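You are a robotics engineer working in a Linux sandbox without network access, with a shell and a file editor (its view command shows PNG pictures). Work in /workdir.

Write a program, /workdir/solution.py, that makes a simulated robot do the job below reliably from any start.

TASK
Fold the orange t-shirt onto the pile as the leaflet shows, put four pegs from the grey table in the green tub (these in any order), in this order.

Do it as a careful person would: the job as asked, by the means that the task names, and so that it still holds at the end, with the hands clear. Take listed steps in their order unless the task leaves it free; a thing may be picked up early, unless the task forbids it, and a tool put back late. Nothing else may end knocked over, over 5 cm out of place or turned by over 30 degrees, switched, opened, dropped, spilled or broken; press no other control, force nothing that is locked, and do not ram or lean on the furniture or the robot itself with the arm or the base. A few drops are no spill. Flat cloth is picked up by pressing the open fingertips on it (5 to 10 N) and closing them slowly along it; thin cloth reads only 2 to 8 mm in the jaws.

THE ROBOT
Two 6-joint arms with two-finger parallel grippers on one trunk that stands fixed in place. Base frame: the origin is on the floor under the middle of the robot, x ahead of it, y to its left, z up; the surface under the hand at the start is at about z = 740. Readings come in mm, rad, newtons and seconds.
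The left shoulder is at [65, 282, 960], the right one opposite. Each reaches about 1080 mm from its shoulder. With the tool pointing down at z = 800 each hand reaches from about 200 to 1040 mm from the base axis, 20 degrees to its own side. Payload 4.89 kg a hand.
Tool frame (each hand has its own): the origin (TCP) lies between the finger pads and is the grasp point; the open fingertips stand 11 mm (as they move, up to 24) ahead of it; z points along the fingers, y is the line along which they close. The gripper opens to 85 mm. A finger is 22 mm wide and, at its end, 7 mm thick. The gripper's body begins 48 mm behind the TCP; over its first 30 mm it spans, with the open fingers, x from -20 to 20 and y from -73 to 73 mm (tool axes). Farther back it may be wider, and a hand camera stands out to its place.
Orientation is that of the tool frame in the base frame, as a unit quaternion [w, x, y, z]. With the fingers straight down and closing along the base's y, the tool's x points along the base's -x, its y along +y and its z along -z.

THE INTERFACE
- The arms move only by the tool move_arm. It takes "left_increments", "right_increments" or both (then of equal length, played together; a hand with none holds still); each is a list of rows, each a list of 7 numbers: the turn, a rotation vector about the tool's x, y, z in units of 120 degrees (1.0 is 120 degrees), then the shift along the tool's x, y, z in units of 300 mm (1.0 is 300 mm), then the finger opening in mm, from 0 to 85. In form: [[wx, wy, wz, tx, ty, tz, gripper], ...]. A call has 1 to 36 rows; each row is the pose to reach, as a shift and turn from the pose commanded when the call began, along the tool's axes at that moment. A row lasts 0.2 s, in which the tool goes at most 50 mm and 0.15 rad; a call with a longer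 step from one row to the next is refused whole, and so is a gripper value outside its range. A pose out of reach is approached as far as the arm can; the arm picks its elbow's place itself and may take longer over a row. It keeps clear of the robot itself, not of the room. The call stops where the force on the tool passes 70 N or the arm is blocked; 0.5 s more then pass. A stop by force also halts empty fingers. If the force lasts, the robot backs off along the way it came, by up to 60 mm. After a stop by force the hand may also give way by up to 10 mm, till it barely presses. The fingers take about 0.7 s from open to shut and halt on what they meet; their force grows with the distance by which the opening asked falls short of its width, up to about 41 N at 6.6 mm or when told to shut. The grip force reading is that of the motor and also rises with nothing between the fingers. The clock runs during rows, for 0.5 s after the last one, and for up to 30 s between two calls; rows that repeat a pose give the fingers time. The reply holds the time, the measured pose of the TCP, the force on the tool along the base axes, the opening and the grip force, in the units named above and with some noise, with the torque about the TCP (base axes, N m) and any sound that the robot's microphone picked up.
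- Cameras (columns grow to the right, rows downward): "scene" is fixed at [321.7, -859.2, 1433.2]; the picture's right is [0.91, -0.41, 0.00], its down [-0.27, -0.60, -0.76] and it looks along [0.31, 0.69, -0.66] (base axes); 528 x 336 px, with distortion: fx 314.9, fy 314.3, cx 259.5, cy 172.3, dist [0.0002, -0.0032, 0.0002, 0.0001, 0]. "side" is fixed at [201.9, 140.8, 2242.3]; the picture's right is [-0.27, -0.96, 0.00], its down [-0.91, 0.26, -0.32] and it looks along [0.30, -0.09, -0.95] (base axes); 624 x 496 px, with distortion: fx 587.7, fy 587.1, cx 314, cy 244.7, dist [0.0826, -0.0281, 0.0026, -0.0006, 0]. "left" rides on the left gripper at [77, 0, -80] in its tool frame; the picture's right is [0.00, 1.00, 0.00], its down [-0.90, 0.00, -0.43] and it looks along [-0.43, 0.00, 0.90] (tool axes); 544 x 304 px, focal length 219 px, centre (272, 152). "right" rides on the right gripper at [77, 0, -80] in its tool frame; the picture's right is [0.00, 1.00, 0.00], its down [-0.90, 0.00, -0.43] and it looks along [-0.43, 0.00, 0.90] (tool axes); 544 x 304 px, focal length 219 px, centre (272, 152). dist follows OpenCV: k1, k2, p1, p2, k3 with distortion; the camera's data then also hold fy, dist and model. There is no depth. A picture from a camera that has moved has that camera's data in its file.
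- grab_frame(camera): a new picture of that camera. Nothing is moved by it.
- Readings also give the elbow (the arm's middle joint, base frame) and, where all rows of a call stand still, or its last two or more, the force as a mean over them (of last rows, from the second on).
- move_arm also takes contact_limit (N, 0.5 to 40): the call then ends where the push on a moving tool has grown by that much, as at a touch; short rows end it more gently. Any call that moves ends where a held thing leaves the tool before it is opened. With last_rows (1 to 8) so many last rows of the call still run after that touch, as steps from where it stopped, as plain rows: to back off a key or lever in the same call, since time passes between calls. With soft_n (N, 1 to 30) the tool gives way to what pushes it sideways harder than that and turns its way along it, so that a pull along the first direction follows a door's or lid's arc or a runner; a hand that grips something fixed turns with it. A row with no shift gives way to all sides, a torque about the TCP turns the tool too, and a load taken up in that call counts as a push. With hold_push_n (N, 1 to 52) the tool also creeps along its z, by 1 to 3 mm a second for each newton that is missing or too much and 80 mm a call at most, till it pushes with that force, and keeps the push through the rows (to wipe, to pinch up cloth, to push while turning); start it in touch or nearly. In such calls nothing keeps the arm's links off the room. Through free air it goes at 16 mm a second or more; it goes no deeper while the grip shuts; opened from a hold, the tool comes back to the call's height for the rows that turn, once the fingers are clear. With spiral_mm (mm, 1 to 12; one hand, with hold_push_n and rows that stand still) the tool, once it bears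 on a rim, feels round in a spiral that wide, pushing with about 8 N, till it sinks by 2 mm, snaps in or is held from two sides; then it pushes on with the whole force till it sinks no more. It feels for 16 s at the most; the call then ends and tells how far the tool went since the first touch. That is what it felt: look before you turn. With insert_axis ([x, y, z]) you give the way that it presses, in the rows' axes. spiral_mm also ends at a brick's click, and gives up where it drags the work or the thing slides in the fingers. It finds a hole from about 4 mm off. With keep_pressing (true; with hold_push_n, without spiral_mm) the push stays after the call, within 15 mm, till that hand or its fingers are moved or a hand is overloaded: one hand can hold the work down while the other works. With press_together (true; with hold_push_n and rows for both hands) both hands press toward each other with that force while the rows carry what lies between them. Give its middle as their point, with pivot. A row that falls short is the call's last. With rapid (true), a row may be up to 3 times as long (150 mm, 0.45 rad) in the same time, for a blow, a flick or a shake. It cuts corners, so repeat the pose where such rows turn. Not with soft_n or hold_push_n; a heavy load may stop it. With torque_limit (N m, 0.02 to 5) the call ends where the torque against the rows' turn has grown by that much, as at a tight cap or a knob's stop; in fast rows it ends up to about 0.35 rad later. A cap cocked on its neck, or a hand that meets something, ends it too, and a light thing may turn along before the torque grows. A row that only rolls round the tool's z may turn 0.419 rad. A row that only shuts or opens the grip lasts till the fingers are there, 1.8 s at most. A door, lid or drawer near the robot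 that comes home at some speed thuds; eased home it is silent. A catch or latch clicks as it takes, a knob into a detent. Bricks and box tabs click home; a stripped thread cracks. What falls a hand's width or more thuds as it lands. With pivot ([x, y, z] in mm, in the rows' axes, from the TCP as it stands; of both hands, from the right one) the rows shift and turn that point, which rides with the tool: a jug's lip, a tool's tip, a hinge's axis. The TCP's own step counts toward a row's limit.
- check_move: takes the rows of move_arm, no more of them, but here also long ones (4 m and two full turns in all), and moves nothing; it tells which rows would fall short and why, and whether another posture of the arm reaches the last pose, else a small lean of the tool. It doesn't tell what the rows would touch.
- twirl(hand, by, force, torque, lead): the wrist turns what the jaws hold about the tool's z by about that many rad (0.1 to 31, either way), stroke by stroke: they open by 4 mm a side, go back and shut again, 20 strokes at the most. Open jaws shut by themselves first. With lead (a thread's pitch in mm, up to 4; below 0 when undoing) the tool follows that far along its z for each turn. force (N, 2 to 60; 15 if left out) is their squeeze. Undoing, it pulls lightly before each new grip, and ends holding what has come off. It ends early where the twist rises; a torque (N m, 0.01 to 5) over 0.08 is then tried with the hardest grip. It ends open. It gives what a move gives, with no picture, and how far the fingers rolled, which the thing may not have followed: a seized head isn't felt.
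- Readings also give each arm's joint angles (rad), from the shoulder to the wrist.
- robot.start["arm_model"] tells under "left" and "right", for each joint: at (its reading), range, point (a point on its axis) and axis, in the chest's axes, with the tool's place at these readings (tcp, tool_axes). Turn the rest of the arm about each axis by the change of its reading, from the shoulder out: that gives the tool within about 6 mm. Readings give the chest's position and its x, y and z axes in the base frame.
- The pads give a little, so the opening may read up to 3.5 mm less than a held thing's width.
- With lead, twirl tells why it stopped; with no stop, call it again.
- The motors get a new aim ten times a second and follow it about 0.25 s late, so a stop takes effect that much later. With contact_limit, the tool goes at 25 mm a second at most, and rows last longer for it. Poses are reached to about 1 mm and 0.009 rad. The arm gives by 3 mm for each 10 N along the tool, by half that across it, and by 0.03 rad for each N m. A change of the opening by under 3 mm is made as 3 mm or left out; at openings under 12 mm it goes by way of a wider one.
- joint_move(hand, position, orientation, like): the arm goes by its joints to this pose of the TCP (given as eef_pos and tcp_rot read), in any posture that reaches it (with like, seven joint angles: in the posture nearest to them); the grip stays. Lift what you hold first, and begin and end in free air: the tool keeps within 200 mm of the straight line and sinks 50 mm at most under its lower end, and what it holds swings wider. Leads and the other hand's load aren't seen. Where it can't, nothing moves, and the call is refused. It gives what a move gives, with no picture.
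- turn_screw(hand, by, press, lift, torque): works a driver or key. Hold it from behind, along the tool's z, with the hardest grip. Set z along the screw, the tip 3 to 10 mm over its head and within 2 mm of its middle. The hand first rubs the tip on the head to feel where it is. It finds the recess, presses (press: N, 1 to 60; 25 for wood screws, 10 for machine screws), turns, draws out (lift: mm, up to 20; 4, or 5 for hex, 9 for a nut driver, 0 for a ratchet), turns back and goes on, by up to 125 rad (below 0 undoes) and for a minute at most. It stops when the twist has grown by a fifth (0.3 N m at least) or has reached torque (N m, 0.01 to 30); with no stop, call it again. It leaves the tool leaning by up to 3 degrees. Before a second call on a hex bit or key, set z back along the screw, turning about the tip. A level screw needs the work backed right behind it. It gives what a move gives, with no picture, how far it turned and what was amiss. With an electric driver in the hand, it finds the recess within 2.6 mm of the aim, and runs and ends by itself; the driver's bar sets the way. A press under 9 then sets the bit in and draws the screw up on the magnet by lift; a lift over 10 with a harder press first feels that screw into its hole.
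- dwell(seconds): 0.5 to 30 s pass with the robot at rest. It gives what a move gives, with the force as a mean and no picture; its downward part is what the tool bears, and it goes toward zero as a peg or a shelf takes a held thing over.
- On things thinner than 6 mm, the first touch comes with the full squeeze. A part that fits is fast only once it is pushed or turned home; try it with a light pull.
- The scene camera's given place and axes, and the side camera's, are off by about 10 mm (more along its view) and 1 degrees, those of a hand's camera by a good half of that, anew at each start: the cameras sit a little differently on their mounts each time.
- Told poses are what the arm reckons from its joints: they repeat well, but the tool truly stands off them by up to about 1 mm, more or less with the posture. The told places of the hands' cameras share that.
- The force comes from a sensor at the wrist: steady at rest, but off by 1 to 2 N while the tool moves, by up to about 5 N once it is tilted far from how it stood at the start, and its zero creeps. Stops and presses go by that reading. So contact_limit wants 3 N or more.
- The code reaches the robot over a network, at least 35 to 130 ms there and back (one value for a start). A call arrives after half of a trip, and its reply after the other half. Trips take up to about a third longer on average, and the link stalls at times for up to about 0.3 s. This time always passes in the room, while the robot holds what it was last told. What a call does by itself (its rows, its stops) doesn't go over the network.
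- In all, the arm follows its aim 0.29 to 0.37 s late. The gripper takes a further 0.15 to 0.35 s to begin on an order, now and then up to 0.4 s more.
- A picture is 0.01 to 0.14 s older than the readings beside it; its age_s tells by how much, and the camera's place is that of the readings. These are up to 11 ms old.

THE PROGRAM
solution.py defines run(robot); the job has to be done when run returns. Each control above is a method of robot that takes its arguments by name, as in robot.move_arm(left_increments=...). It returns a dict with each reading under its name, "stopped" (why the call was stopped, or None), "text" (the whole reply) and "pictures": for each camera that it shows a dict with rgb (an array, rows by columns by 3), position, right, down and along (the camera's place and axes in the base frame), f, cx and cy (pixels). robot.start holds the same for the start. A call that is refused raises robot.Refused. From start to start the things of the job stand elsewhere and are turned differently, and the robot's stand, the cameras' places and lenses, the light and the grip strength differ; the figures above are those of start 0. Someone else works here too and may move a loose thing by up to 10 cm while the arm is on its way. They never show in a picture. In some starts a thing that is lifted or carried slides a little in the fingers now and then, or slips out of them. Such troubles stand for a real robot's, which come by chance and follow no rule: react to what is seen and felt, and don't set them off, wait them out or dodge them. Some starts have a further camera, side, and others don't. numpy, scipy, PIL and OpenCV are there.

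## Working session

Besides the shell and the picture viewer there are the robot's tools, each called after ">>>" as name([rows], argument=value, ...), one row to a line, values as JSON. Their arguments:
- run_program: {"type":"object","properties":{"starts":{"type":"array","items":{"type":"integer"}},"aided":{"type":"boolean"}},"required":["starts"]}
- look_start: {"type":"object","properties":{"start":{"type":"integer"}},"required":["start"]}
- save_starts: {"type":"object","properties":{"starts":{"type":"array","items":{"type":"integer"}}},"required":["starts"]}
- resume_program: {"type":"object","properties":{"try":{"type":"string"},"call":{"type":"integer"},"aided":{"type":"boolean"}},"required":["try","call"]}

Start 0 reads:
t: 0.0
left_eef_pos: [574.7, 304.2, 1059.6]
left_tcp_rot: [0.0, 0.0, 1.0, 0.0]
left_contact_force: [0.0, 0.0, 0.0]
left_ft_torque: [0.0, 0.0, 0.0]
left_grip_width: 85.2
left_finger_force: 0.0
left_joint angles: [-0.037, 0.063, 0.0, 1.719, 1.784, 1.571, -0.037]
left_elbow: [87.0, 414.1, 1384.0]
right_eef_pos: [628.8, -177.1, 1073.0]
right_tcp_rot: [0.0, 0.0, 1.0, 0.0]
right_contact_force: [0.0, 0.0, 0.0]
right_ft_torque: [0.0, 0.0, 0.0]
right_grip_width: 85.2
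right_finger_force: 0.0
right_joint angles: [0.185, 0.276, 0.0, 1.435, 1.709, 1.571, 0.185]
right_elbow: [172.0, -392.2, 1368.9]
chest position: [-0.1, -0.0, 960.1]
chest axes: [[1.0, -0.0002, 0.0], [0.0002, 1.0, 0.0], [0.0, 0.0, 1.0]]
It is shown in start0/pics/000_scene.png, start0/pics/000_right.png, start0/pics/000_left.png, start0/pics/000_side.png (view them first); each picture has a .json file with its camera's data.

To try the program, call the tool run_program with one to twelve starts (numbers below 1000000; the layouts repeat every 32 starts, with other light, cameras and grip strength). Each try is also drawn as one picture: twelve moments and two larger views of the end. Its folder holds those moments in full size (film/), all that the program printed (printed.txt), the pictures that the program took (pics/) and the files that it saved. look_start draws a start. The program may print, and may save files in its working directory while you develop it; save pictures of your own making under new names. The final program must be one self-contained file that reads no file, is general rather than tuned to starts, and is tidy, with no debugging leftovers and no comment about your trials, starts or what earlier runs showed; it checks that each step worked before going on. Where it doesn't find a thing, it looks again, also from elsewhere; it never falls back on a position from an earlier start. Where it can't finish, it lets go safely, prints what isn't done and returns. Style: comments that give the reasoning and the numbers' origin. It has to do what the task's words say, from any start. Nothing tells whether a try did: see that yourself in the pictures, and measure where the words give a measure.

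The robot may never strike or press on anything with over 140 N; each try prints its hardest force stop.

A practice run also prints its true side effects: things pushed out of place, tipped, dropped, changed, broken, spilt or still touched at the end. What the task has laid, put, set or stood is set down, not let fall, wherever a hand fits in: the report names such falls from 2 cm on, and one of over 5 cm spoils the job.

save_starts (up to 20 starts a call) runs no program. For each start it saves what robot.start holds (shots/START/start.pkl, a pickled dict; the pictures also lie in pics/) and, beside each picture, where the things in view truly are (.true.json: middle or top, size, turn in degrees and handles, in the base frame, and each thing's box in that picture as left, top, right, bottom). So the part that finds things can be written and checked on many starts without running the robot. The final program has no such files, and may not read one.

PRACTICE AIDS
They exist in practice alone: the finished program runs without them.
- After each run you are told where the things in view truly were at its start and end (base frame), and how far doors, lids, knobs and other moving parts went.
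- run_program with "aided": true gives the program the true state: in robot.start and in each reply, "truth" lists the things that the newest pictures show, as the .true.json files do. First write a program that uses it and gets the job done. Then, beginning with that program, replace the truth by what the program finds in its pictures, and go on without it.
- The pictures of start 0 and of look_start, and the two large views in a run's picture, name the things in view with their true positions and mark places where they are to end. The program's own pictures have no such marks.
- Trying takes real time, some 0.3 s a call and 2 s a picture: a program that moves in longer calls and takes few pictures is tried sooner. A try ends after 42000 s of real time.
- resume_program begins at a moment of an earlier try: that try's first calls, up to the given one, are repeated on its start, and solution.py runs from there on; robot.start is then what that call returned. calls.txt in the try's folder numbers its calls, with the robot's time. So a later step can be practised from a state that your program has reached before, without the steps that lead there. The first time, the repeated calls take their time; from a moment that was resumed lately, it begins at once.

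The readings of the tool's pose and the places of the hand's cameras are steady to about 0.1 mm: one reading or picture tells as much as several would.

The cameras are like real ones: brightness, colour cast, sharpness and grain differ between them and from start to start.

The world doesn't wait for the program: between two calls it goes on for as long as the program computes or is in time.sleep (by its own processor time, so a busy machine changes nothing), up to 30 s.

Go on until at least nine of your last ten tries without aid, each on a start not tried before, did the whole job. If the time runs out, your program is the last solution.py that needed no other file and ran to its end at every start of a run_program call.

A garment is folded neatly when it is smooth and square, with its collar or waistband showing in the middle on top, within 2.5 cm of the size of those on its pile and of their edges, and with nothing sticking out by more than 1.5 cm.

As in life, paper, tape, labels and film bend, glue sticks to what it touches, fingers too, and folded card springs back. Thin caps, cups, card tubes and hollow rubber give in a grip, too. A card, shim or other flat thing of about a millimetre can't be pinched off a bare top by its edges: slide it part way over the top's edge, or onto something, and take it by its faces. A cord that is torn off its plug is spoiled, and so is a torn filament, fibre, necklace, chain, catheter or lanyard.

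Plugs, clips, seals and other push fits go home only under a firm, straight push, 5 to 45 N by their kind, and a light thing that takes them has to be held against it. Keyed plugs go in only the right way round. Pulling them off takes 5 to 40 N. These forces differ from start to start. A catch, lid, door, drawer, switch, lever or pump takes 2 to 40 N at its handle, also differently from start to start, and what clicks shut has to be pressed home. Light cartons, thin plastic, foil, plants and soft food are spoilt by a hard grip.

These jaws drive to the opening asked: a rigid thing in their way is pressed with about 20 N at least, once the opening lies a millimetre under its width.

```bash
cd /workdir; ls -laR . | head -60; nproc; free -g; python3 -V; python3 -c "import cv2, scipy, numpy; print(cv2.__version__, scipy.__version__, numpy.__version__)"; pip list 2>/dev/null
```

```text
.:
total 16
drwxr-xr-x  4 agent agent 4096 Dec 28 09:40 .
drwxr-xr-x 22 root  root  4096 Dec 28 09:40 ..
drwxr-xr-x  2 agent agent 4096 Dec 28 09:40 pics
drwxr-xr-x  3 agent agent 4096 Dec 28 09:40 start0

./pics:
total 8
drwxr-xr-x 2 agent agent 4096 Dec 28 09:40 .
drwxr-xr-x 4 agent agent 4096 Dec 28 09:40 ..

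./start0:
total 12
drwxr-xr-x 3 agent agent 4096 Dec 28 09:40 .
drwxr-xr-x 4 agent agent 4096 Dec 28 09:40 ..
drwxr-xr-x 2 agent agent 4096 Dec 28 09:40 pics

./start0/pics:
total 1200
drwxr-xr-x 2 agent agent   4096 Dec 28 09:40 .
drwxr-xr-x 3 agent agent   4096 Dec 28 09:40 ..
-rw-r--r-- 1 agent agent    193 Jan  1  1970 000_left.json
-rw-r--r-- 1 agent agent 251182 Jan  1  1970 000_left.png
-rw-r--r-- 1 agent agent    194 Jan  1  1970 000_right.json
-rw-r--r-- 1 agent agent 229168 Jan  1  1970 000_right.png
-rw-r--r-- 1 agent agent    274 Jan  1  1970 000_scene.json
-rw-r--r-- 1 agent agent 246824 Jan  1  1970 000_scene.png
-rw-r--r-- 1 agent agent    271 Jan  1  1970 000_side.json
-rw-r--r-- 1 agent agent 469662 Jan  1  1970 000_side.png
2
               total        used        free      shared  buff/cache   available
Mem:               3           0           3           0           0           3
Swap:              0           0           0
Python 3.13.15
4.12.0 1.16.1 2.3.5
```

View /workdir/start0/pics/000_scene.png

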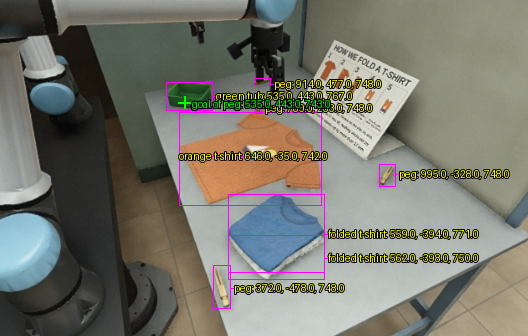

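View /workdir/start0/pics/000_side.png

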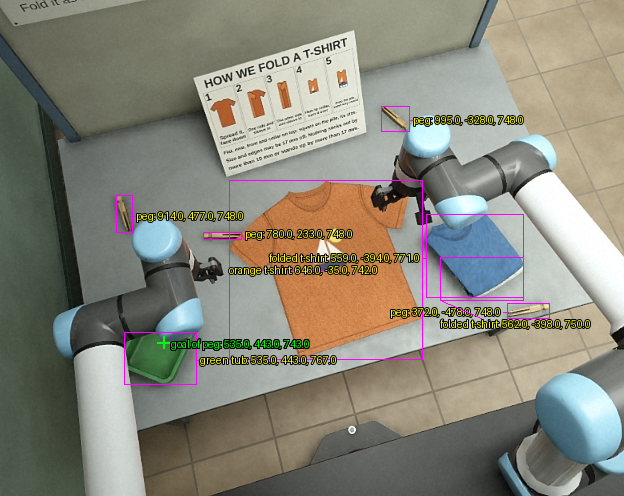

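View /workdir/start0/pics/000_left.png

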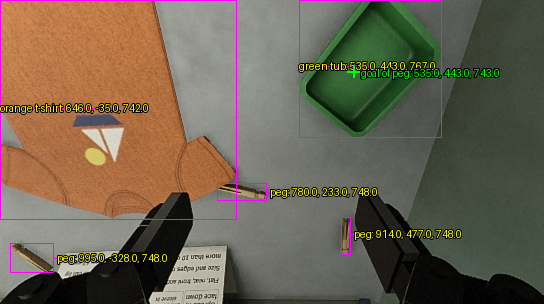

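View /workdir/start0/pics/000_right.png

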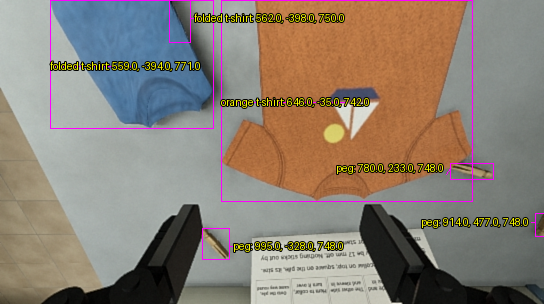

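>>> save_starts(starts=[0,1,2,3,4,5,6,7,8,9,10,11,12,13,14,15])

```text
shots/0: start.pkl, pics/000_scene.true.json, pics/000_right.true.json, pics/000_left.true.json, pics/000_side.true.json
shots/1: start.pkl, pics/000_scene.true.json, pics/000_right.true.json, pics/000_left.true.json, pics/000_side.true.json
shots/2: start.pkl, pics/000_scene.true.json, pics/000_right.true.json, pics/000_left.true.json, pics/000_side.true.json
shots/3: start.pkl, pics/000_scene.true.json, pics/000_right.true.json, pics/000_left.true.json, pics/000_side.true.json
shots/4: start.pkl, pics/000_scene.true.json, pics/000_right.true.json, pics/000_left.true.json, pics/000_side.true.json
shots/5: start.pkl, pics/000_scene.true.json, pics/000_right.true.json, pics/000_left.true.json, pics/000_side.true.json
shots/6: start.pkl, pics/000_scene.true.json, pics/000_right.true.json, pics/000_left.true.json, pics/000_side.true.json
shots/7: start.pkl, pics/000_scene.true.json, pics/000_right.true.json, pics/000_left.true.json, pics/000_side.true.json
shots/8: start.pkl, pics/000_scene.true.json, pics/000_right.true.json, pics/000_left.true.json, pics/000_side.true.json
shots/9: start.pkl, pics/000_scene.true.json, pics/000_right.true.json, pics/000_left.true.json, pics/000_side.true.json
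shots/10: start.pkl, pics/000_scene.true.json, pics/000_right.true.json, pics/000_left.true.json, pics/000_side.true.json
shots/11: start.pkl, pics/000_scene.true.json, pics/000_right.true.json, pics/000_left.true.json, pics/000_side.true.json
shots/12: start.pkl, pics/000_scene.true.json, pics/000_right.true.json, pics/000_left.true.json, pics/000_side.true.json
shots/13: start.pkl, pics/000_scene.true.json, pics/000_right.true.json, pics/000_left.true.json, pics/000_side.true.json
shots/14: start.pkl, pics/000_scene.true.json, pics/000_right.true.json, pics/000_left.true.json, pics/000_side.true.json
shots/15: start.pkl, pics/000_scene.true.json, pics/000_right.true.json, pics/000_left.true.json, pics/000_side.true.json
```

```bash
cd /workdir; cat start0/pics/*.json; python3 -c "
from PIL import Image
im=Image.open('start0/pics/000_side.png').crop((180,20,380,190)).resize((1200,1020),Image.LANCZOS); im.save('/tmp/leaf.png')"; ls -R shots | head -40
```

```text
{"position": [498.6, 304.8, 1139.7], "right": [-0.0005, 1.0, 0.0007], "down": [0.9025, 0.0001, 0.4308], "along": [0.4308, 0.0008, -0.9025], "f": 218.9, "cx": 272.0, "cy": 152.0, "age_s": 0.044}{"position": [551.7, -177.0, 1153.1], "right": [-0.0004, 1.0, 0.0011], "down": [0.9027, -0.0001, 0.4303], "along": [0.4303, 0.0012, -0.9027], "f": 218.9, "cx": 272.0, "cy": 152.0, "age_s": 0.03}{"position": [321.7, -859.2, 1433.2], "right": [0.9123, -0.4096, 0.0], "down": [-0.2685, -0.598, -0.7551], "along": [0.3093, 0.6889, -0.6556], "f": 314.9, "cx": 259.5, "cy": 172.3, "fy": 314.3, "dist": [0.0002, -0.0032, 0.0002, 0.0001, 0], "model": "radial", "age_s": 0.045}{"position": [201.9, 140.8, 2242.3], "right": [-0.272, -0.9623, 0.0], "down": [-0.913, 0.258, -0.3161], "along": [0.3042, -0.086, -0.9487], "f": 587.7, "cx": 314.0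, "cy": 244.7, "fy": 587.1, "dist": [0.0826, -0.0281, 0.0026, -0.0006, 0], "model": "radial", "age_s": 0.04}shots:
0
1
10
11
12
13
14
15
2
3
4
5
6
7
8
9

shots/0:
pics
start.pkl

shots/0/pics:
000_left.json
000_left.png
000_left.true.json
000_right.json
000_right.png
000_right.true.json
000_scene.json
000_scene.png
000_scene.true.json
000_side.json
000_side.png
000_side.true.json

shots/1:
pics
start.pkl
```

View /tmp/leaf.png

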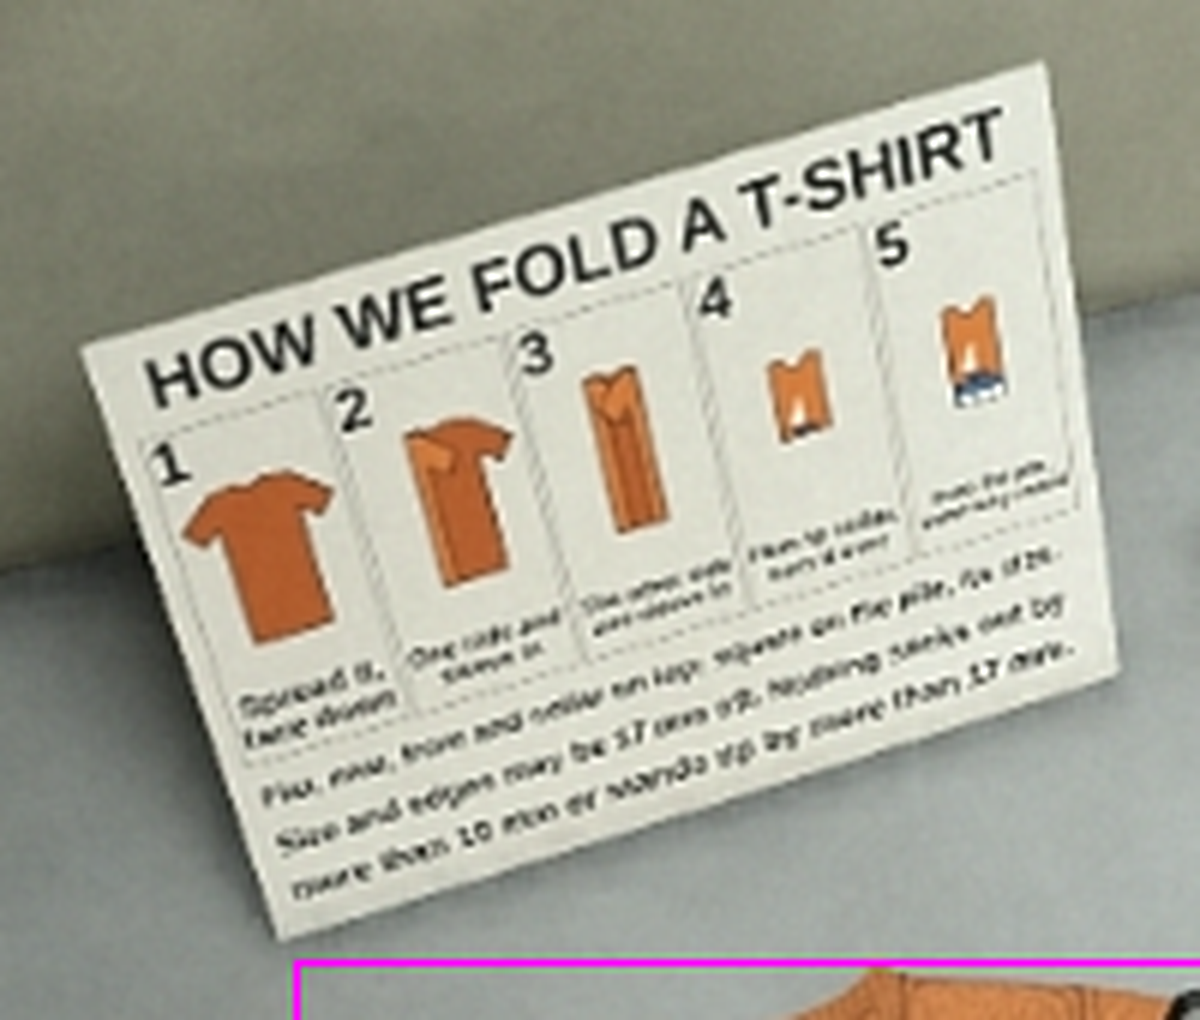

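>>> save_starts(starts=[16,17,18,19,20,21,22,23,24,25,26,27,28,29,30,31])

```text
shots/16: start.pkl, pics/000_scene.true.json, pics/000_right.true.json, pics/000_left.true.json, pics/000_side.true.json
shots/17: start.pkl, pics/000_scene.true.json, pics/000_right.true.json, pics/000_left.true.json, pics/000_side.true.json
shots/18: start.pkl, pics/000_scene.true.json, pics/000_right.true.json, pics/000_left.true.json, pics/000_side.true.json
shots/19: start.pkl, pics/000_scene.true.json, pics/000_right.true.json, pics/000_left.true.json, pics/000_side.true.json
shots/20: start.pkl, pics/000_scene.true.json, pics/000_right.true.json, pics/000_left.true.json, pics/000_side.true.json
shots/21: start.pkl, pics/000_scene.true.json, pics/000_right.true.json, pics/000_left.true.json, pics/000_side.true.json
shots/22: start.pkl, pics/000_scene.true.json, pics/000_right.true.json, pics/000_left.true.json, pics/000_side.true.json
shots/23: start.pkl, pics/000_scene.true.json, pics/000_right.true.json, pics/000_left.true.json, pics/000_side.true.json
shots/24: start.pkl, pics/000_scene.true.json, pics/000_right.true.json, pics/000_left.true.json, pics/000_side.true.json
shots/25: start.pkl, pics/000_scene.true.json, pics/000_right.true.json, pics/000_left.true.json, pics/000_side.true.json
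shots/26: start.pkl, pics/000_scene.true.json, pics/000_right.true.json, pics/000_left.true.json, pics/000_side.true.json
shots/27: start.pkl, pics/000_scene.true.json, pics/000_right.true.json, pics/000_left.true.json, pics/000_side.true.json
shots/28: start.pkl, pics/000_scene.true.json, pics/000_right.true.json, pics/000_left.true.json, pics/000_side.true.json
shots/29: start.pkl, pics/000_scene.true.json, pics/000_right.true.json, pics/000_left.true.json, pics/000_side.true.json
shots/30: start.pkl, pics/000_scene.true.json, pics/000_right.true.json, pics/000_left.true.json, pics/000_side.true.json
shots/31: start.pkl, pics/000_scene.true.json, pics/000_right.true.json, pics/000_left.true.json, pics/000_side.true.json
```

```bash
cd /workdir; cat shots/0/pics/000_side.true.json; echo; python3 -c "
import pickle
s=pickle.load(open('shots/0/start.pkl','rb'))
for k,v in s.items():
    if k=='pictures':
        for c,p in v.items(): print(c,{a:(b.shape if a=='rgb' else b) for a,b in p.items()})
    else: print(k,repr(v))
"
```

```text
{"time_s": 0.0, "things": [{"name": "orange t-shirt", "centre": [646.0, -35.0, 742.0], "corners": [[771.0, -281.0, 744.0], [750.0, 218.0, 750.0], [408.0, 121.0, 742.0], [423.0, -211.0, 742.0]], "top_z": 760.0, "own_corners": [[408.0, 121.0, 742.0], [423.0, -211.0, 742.0], [771.0, -281.0, 744.0], [750.0, 218.0, 750.0]], "lies_open": 1.0, "neck": [848.0, -26.0, 742.0], "box": [229, 180, 422, 359]}, {"name": "peg", "centre": [995.0, -328.0, 748.0], "size": [107.0, 16.0, 16.0], "yaw": 30.0, "tilt": 0, "foot_top_z": [740.0, 756.0], "box": [381, 106, 409, 131]}, {"name": "green tub", "top": [535.0, 443.0, 743.0], "size": [150.0, 120.0], "yaw": 143.0}, {"name": "peg", "centre": [914.0, 477.0, 748.0], "size": [107.0, 16.0, 16.0], "yaw": -174.0, "tilt":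 0, "foot_top_z": [740.0, 756.0], "box": [116, 195, 132, 232]}, {"name": "peg", "centre": [780.0, 233.0, 748.0], "size": [107.0, 16.0, 16.0], "yaw": -106.0, "tilt": 0, "foot_top_z": [740.0, 756.0], "box": [203, 232, 241, 239]}, {"name": "peg", "centre": [372.0, -478.0, 748.0], "size": [107.0, 16.0, 16.0], "yaw": 87.0, "tilt": 0, "foot_top_z": [740.0, 756.0], "box": [507, 303, 549, 318]}, {"name": "green tub", "centre": [535.0, 443.0, 767.0], "size": [160.0, 130.0, 55.0], "yaw": 143.0, "tilt": 0, "foot_top_z": [740.0, 795.0], "box": [124, 332, 196, 384]}, {"name": "folded t-shirt", "centre": [559.0, -394.0, 771.0], "size": [189.0, 229.0, 21.0], "yaw": -73.0, "tilt": 0, "foot_top_z": [761.0, 782.0], "box": [426, 214, 523, 297]}, {"name": "folded t-shirt", "centre": [562.0, -398.0, 750.0], "size": [189.0, 229.0, 21.0], "yaw": -75.0, "tilt": 0, "foot_top_z": [738.0, 762.0], "box": [440, 257, 523, 300]}]}
stopped None
text 't: 0.0\nleft_eef_pos: [574.7, 304.2, 1059.6]\nleft_tcp_rot: [0.0, 0.0, 1.0, 0.0]\nleft_contact_force: [0.0, 0.0, 0.0]\nleft_ft_torque: [0.0, 0.0, 0.0]\nleft_grip_width: 85.2\nleft_finger_force: 0.0\nleft_joint angles: [-0.037, 0.063, 0.0, 1.719, 1.784, 1.571, -0.037]\nleft_elbow: [87.0, 414.1, 1384.0]\nright_eef_pos: [628.8, -177.1, 1073.0]\nright_tcp_rot: [0.0, 0.0, 1.0, 0.0]\nright_contact_force: [0.0, 0.0, 0.0]\nright_ft_torque: [0.0, 0.0, 0.0]\nright_grip_width: 85.2\nright_finger_force: 0.0\nright_joint angles: [0.185, 0.276, 0.0, 1.435, 1.709, 1.571, 0.185]\nright_elbow: [172.0, -392.2, 1368.9]\nchest position: [-0.1, -0.0, 960.1]\nchest axes: [[1.0, -0.0002, 0.0], [0.0002, 1.0, 0.0], [0.0, 0.0, 1.0]]'
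t 0.0
left_eef_pos [574.7, 304.2, 1059.6]
left_tcp_rot [0.0, 0.0, 1.0, 0.0]
left_contact_force [0.0, 0.0, 0.0]
left_ft_torque [0.0, 0.0, 0.0]
left_grip_width 85.2
left_finger_force 0.0
left_joint angles [-0.037, 0.063, 0.0, 1.719, 1.784, 1.571, -0.037]
left_elbow [87.0, 414.1, 1384.0]
right_eef_pos [628.8, -177.1, 1073.0]
right_tcp_rot [0.0, 0.0, 1.0, 0.0]
right_contact_force [0.0, 0.0, 0.0]
right_ft_torque [0.0, 0.0, 0.0]
right_grip_width 85.2
right_finger_force 0.0
right_joint angles [0.185, 0.276, 0.0, 1.435, 1.709, 1.571, 0.185]
right_elbow [172.0, -392.2, 1368.9]
chest position [-0.1, -0.0, 960.1]
chest axes [[1.0, -0.0002, 0.0], [0.0002, 1.0, 0.0], [0.0, 0.0, 1.0]]
scene {'position': array([ 321.7, -859.2, 1433.2]), 'right': array([ 0.9123, -0.4096,  0.    ]), 'down': array([-0.2685, -0.598 , -0.7551]), 'along': array([ 0.3093,  0.6889, -0.6556]), 'f': 314.9, 'cx': 259.5, 'cy': 172.3, 'fy': 314.3, 'dist': array([ 0.0002, -0.0032,  0.0002,  0.0001,  0.    ]), 'model': 'radial', 'age_s': 0.045, 'rgb': (336, 528, 3)}
right {'position': array([ 551.7, -177. , 1153.1]), 'right': array([-4.0e-04,  1.0e+00,  1.1e-03]), 'down': array([ 9.027e-01, -1.000e-04,  4.303e-01]), 'along': array([ 0.4303,  0.0012, -0.9027]), 'f': 218.9, 'cx': 272.0, 'cy': 152.0, 'age_s': 0.03, 'rgb': (304, 544, 3)}
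left {'position': array([ 498.6,  304.8, 1139.7]), 'right': array([-5.e-04,  1.e+00,  7.e-04]), 'down': array([9.025e-01, 1.000e-04, 4.308e-01]), 'along': array([ 4.308e-01,  8.000e-04, -9.025e-01]), 'f': 218.9, 'cx': 272.0, 'cy': 152.0, 'age_s': 0.044, 'rgb': (304, 544, 3)}
side {'position': array([ 201.9,  140.8, 2242.3]), 'right': array([-0.272 , -0.9623,  0.    ]), 'down': array([-0.913 ,  0.258 , -0.3161]), 'along': array([ 0.3042, -0.086 , -0.9487]), 'f': 587.7, 'cx': 314.0, 'cy': 244.7, 'fy': 587.1, 'dist': array([ 0.0826, -0.0281,  0.0026, -0.0006,  0.    ]), 'model': 'radial', 'age_s': 0.04, 'rgb': (496, 624, 3)}
arm_model {'left': {'at': [-0.03578, 0.06301, 0.0, 1.71985, 1.78338, 1.57045, -0.03578], 'range': [[-2.96706, 2.96706], [-1.65806, 1.95477], [0.0, 0.0], [0.03491, 2.86234], [-1.15192, 4.76475], [-2.96706, 2.96706], [-3.05433, 3.05433]], 'point': [[60.0, 420.0, 0.0], [64.9, 282.1, 0.0], [64.9, 282.1, 0.0], [87.0, 414.0, 424.2], [470.0, 427.7, 341.6], [474.5, 300.8, 341.6], [574.5, 304.3, 241.7]], 'axis': [[0.0, 0.0, -1.0], [-0.0358, 0.9994, 0.0], [0.0, 0.0, 0.0], [-0.0358, 0.9994, 0.0], [0.0358, -0.9994, 0.0], [0.9994, 0.0358, 0.0005], [-0.0005, 0.0003, 1.0]], 'slides': [False, False, False, False, False, False, False], 'tcp': [574.6, 304.3, 99.7], 'tool_axes': [[-1.0, 0.0, -0.0005], [0.0, 1.0, -0.0003], [0.0005, -0.0003, -1.0]]}, 'right': {'at': [0.18518, 0.27506, 0.0, 1.43379, 1.70938, 1.5708, 0.185], 'range': [[-2.96706, 2.96706], [-1.65806, 1.95477], [0.0, 0.0], [0.03491, 2.86234], [-1.15192, 4.76475], [-2.96706, 2.96706], [-3.05433, 3.05433]], 'point': [[60.0, -420.0, 0.0], [34.6, -284.4, 0.0], [34.6, -284.4, 0.0], [172.2, -391.9, 409.0], [553.8, -320.4, 355.0], [530.4, -195.5, 355.0], [628.8, -177.1, 255.0]], 'axis': [[0.0, 0.0, 1.0], [-0.1841, 0.9829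, 0.0], [0.0, 0.0, 0.0], [-0.1841, 0.9829, 0.0], [0.1841, -0.9829, 0.0], [-0.9829, -0.1841, -0.0003], [0.0003, 0.0, -1.0]], 'slides': [False, False, False, False, False, False, False], 'tcp': [628.8, -177.1, 113.0], 'tool_axes': [[-1.0, -0.0001, -0.0003], [-0.0001, 1.0, 0.0], [0.0003, 0.0, -1.0]]}}
```

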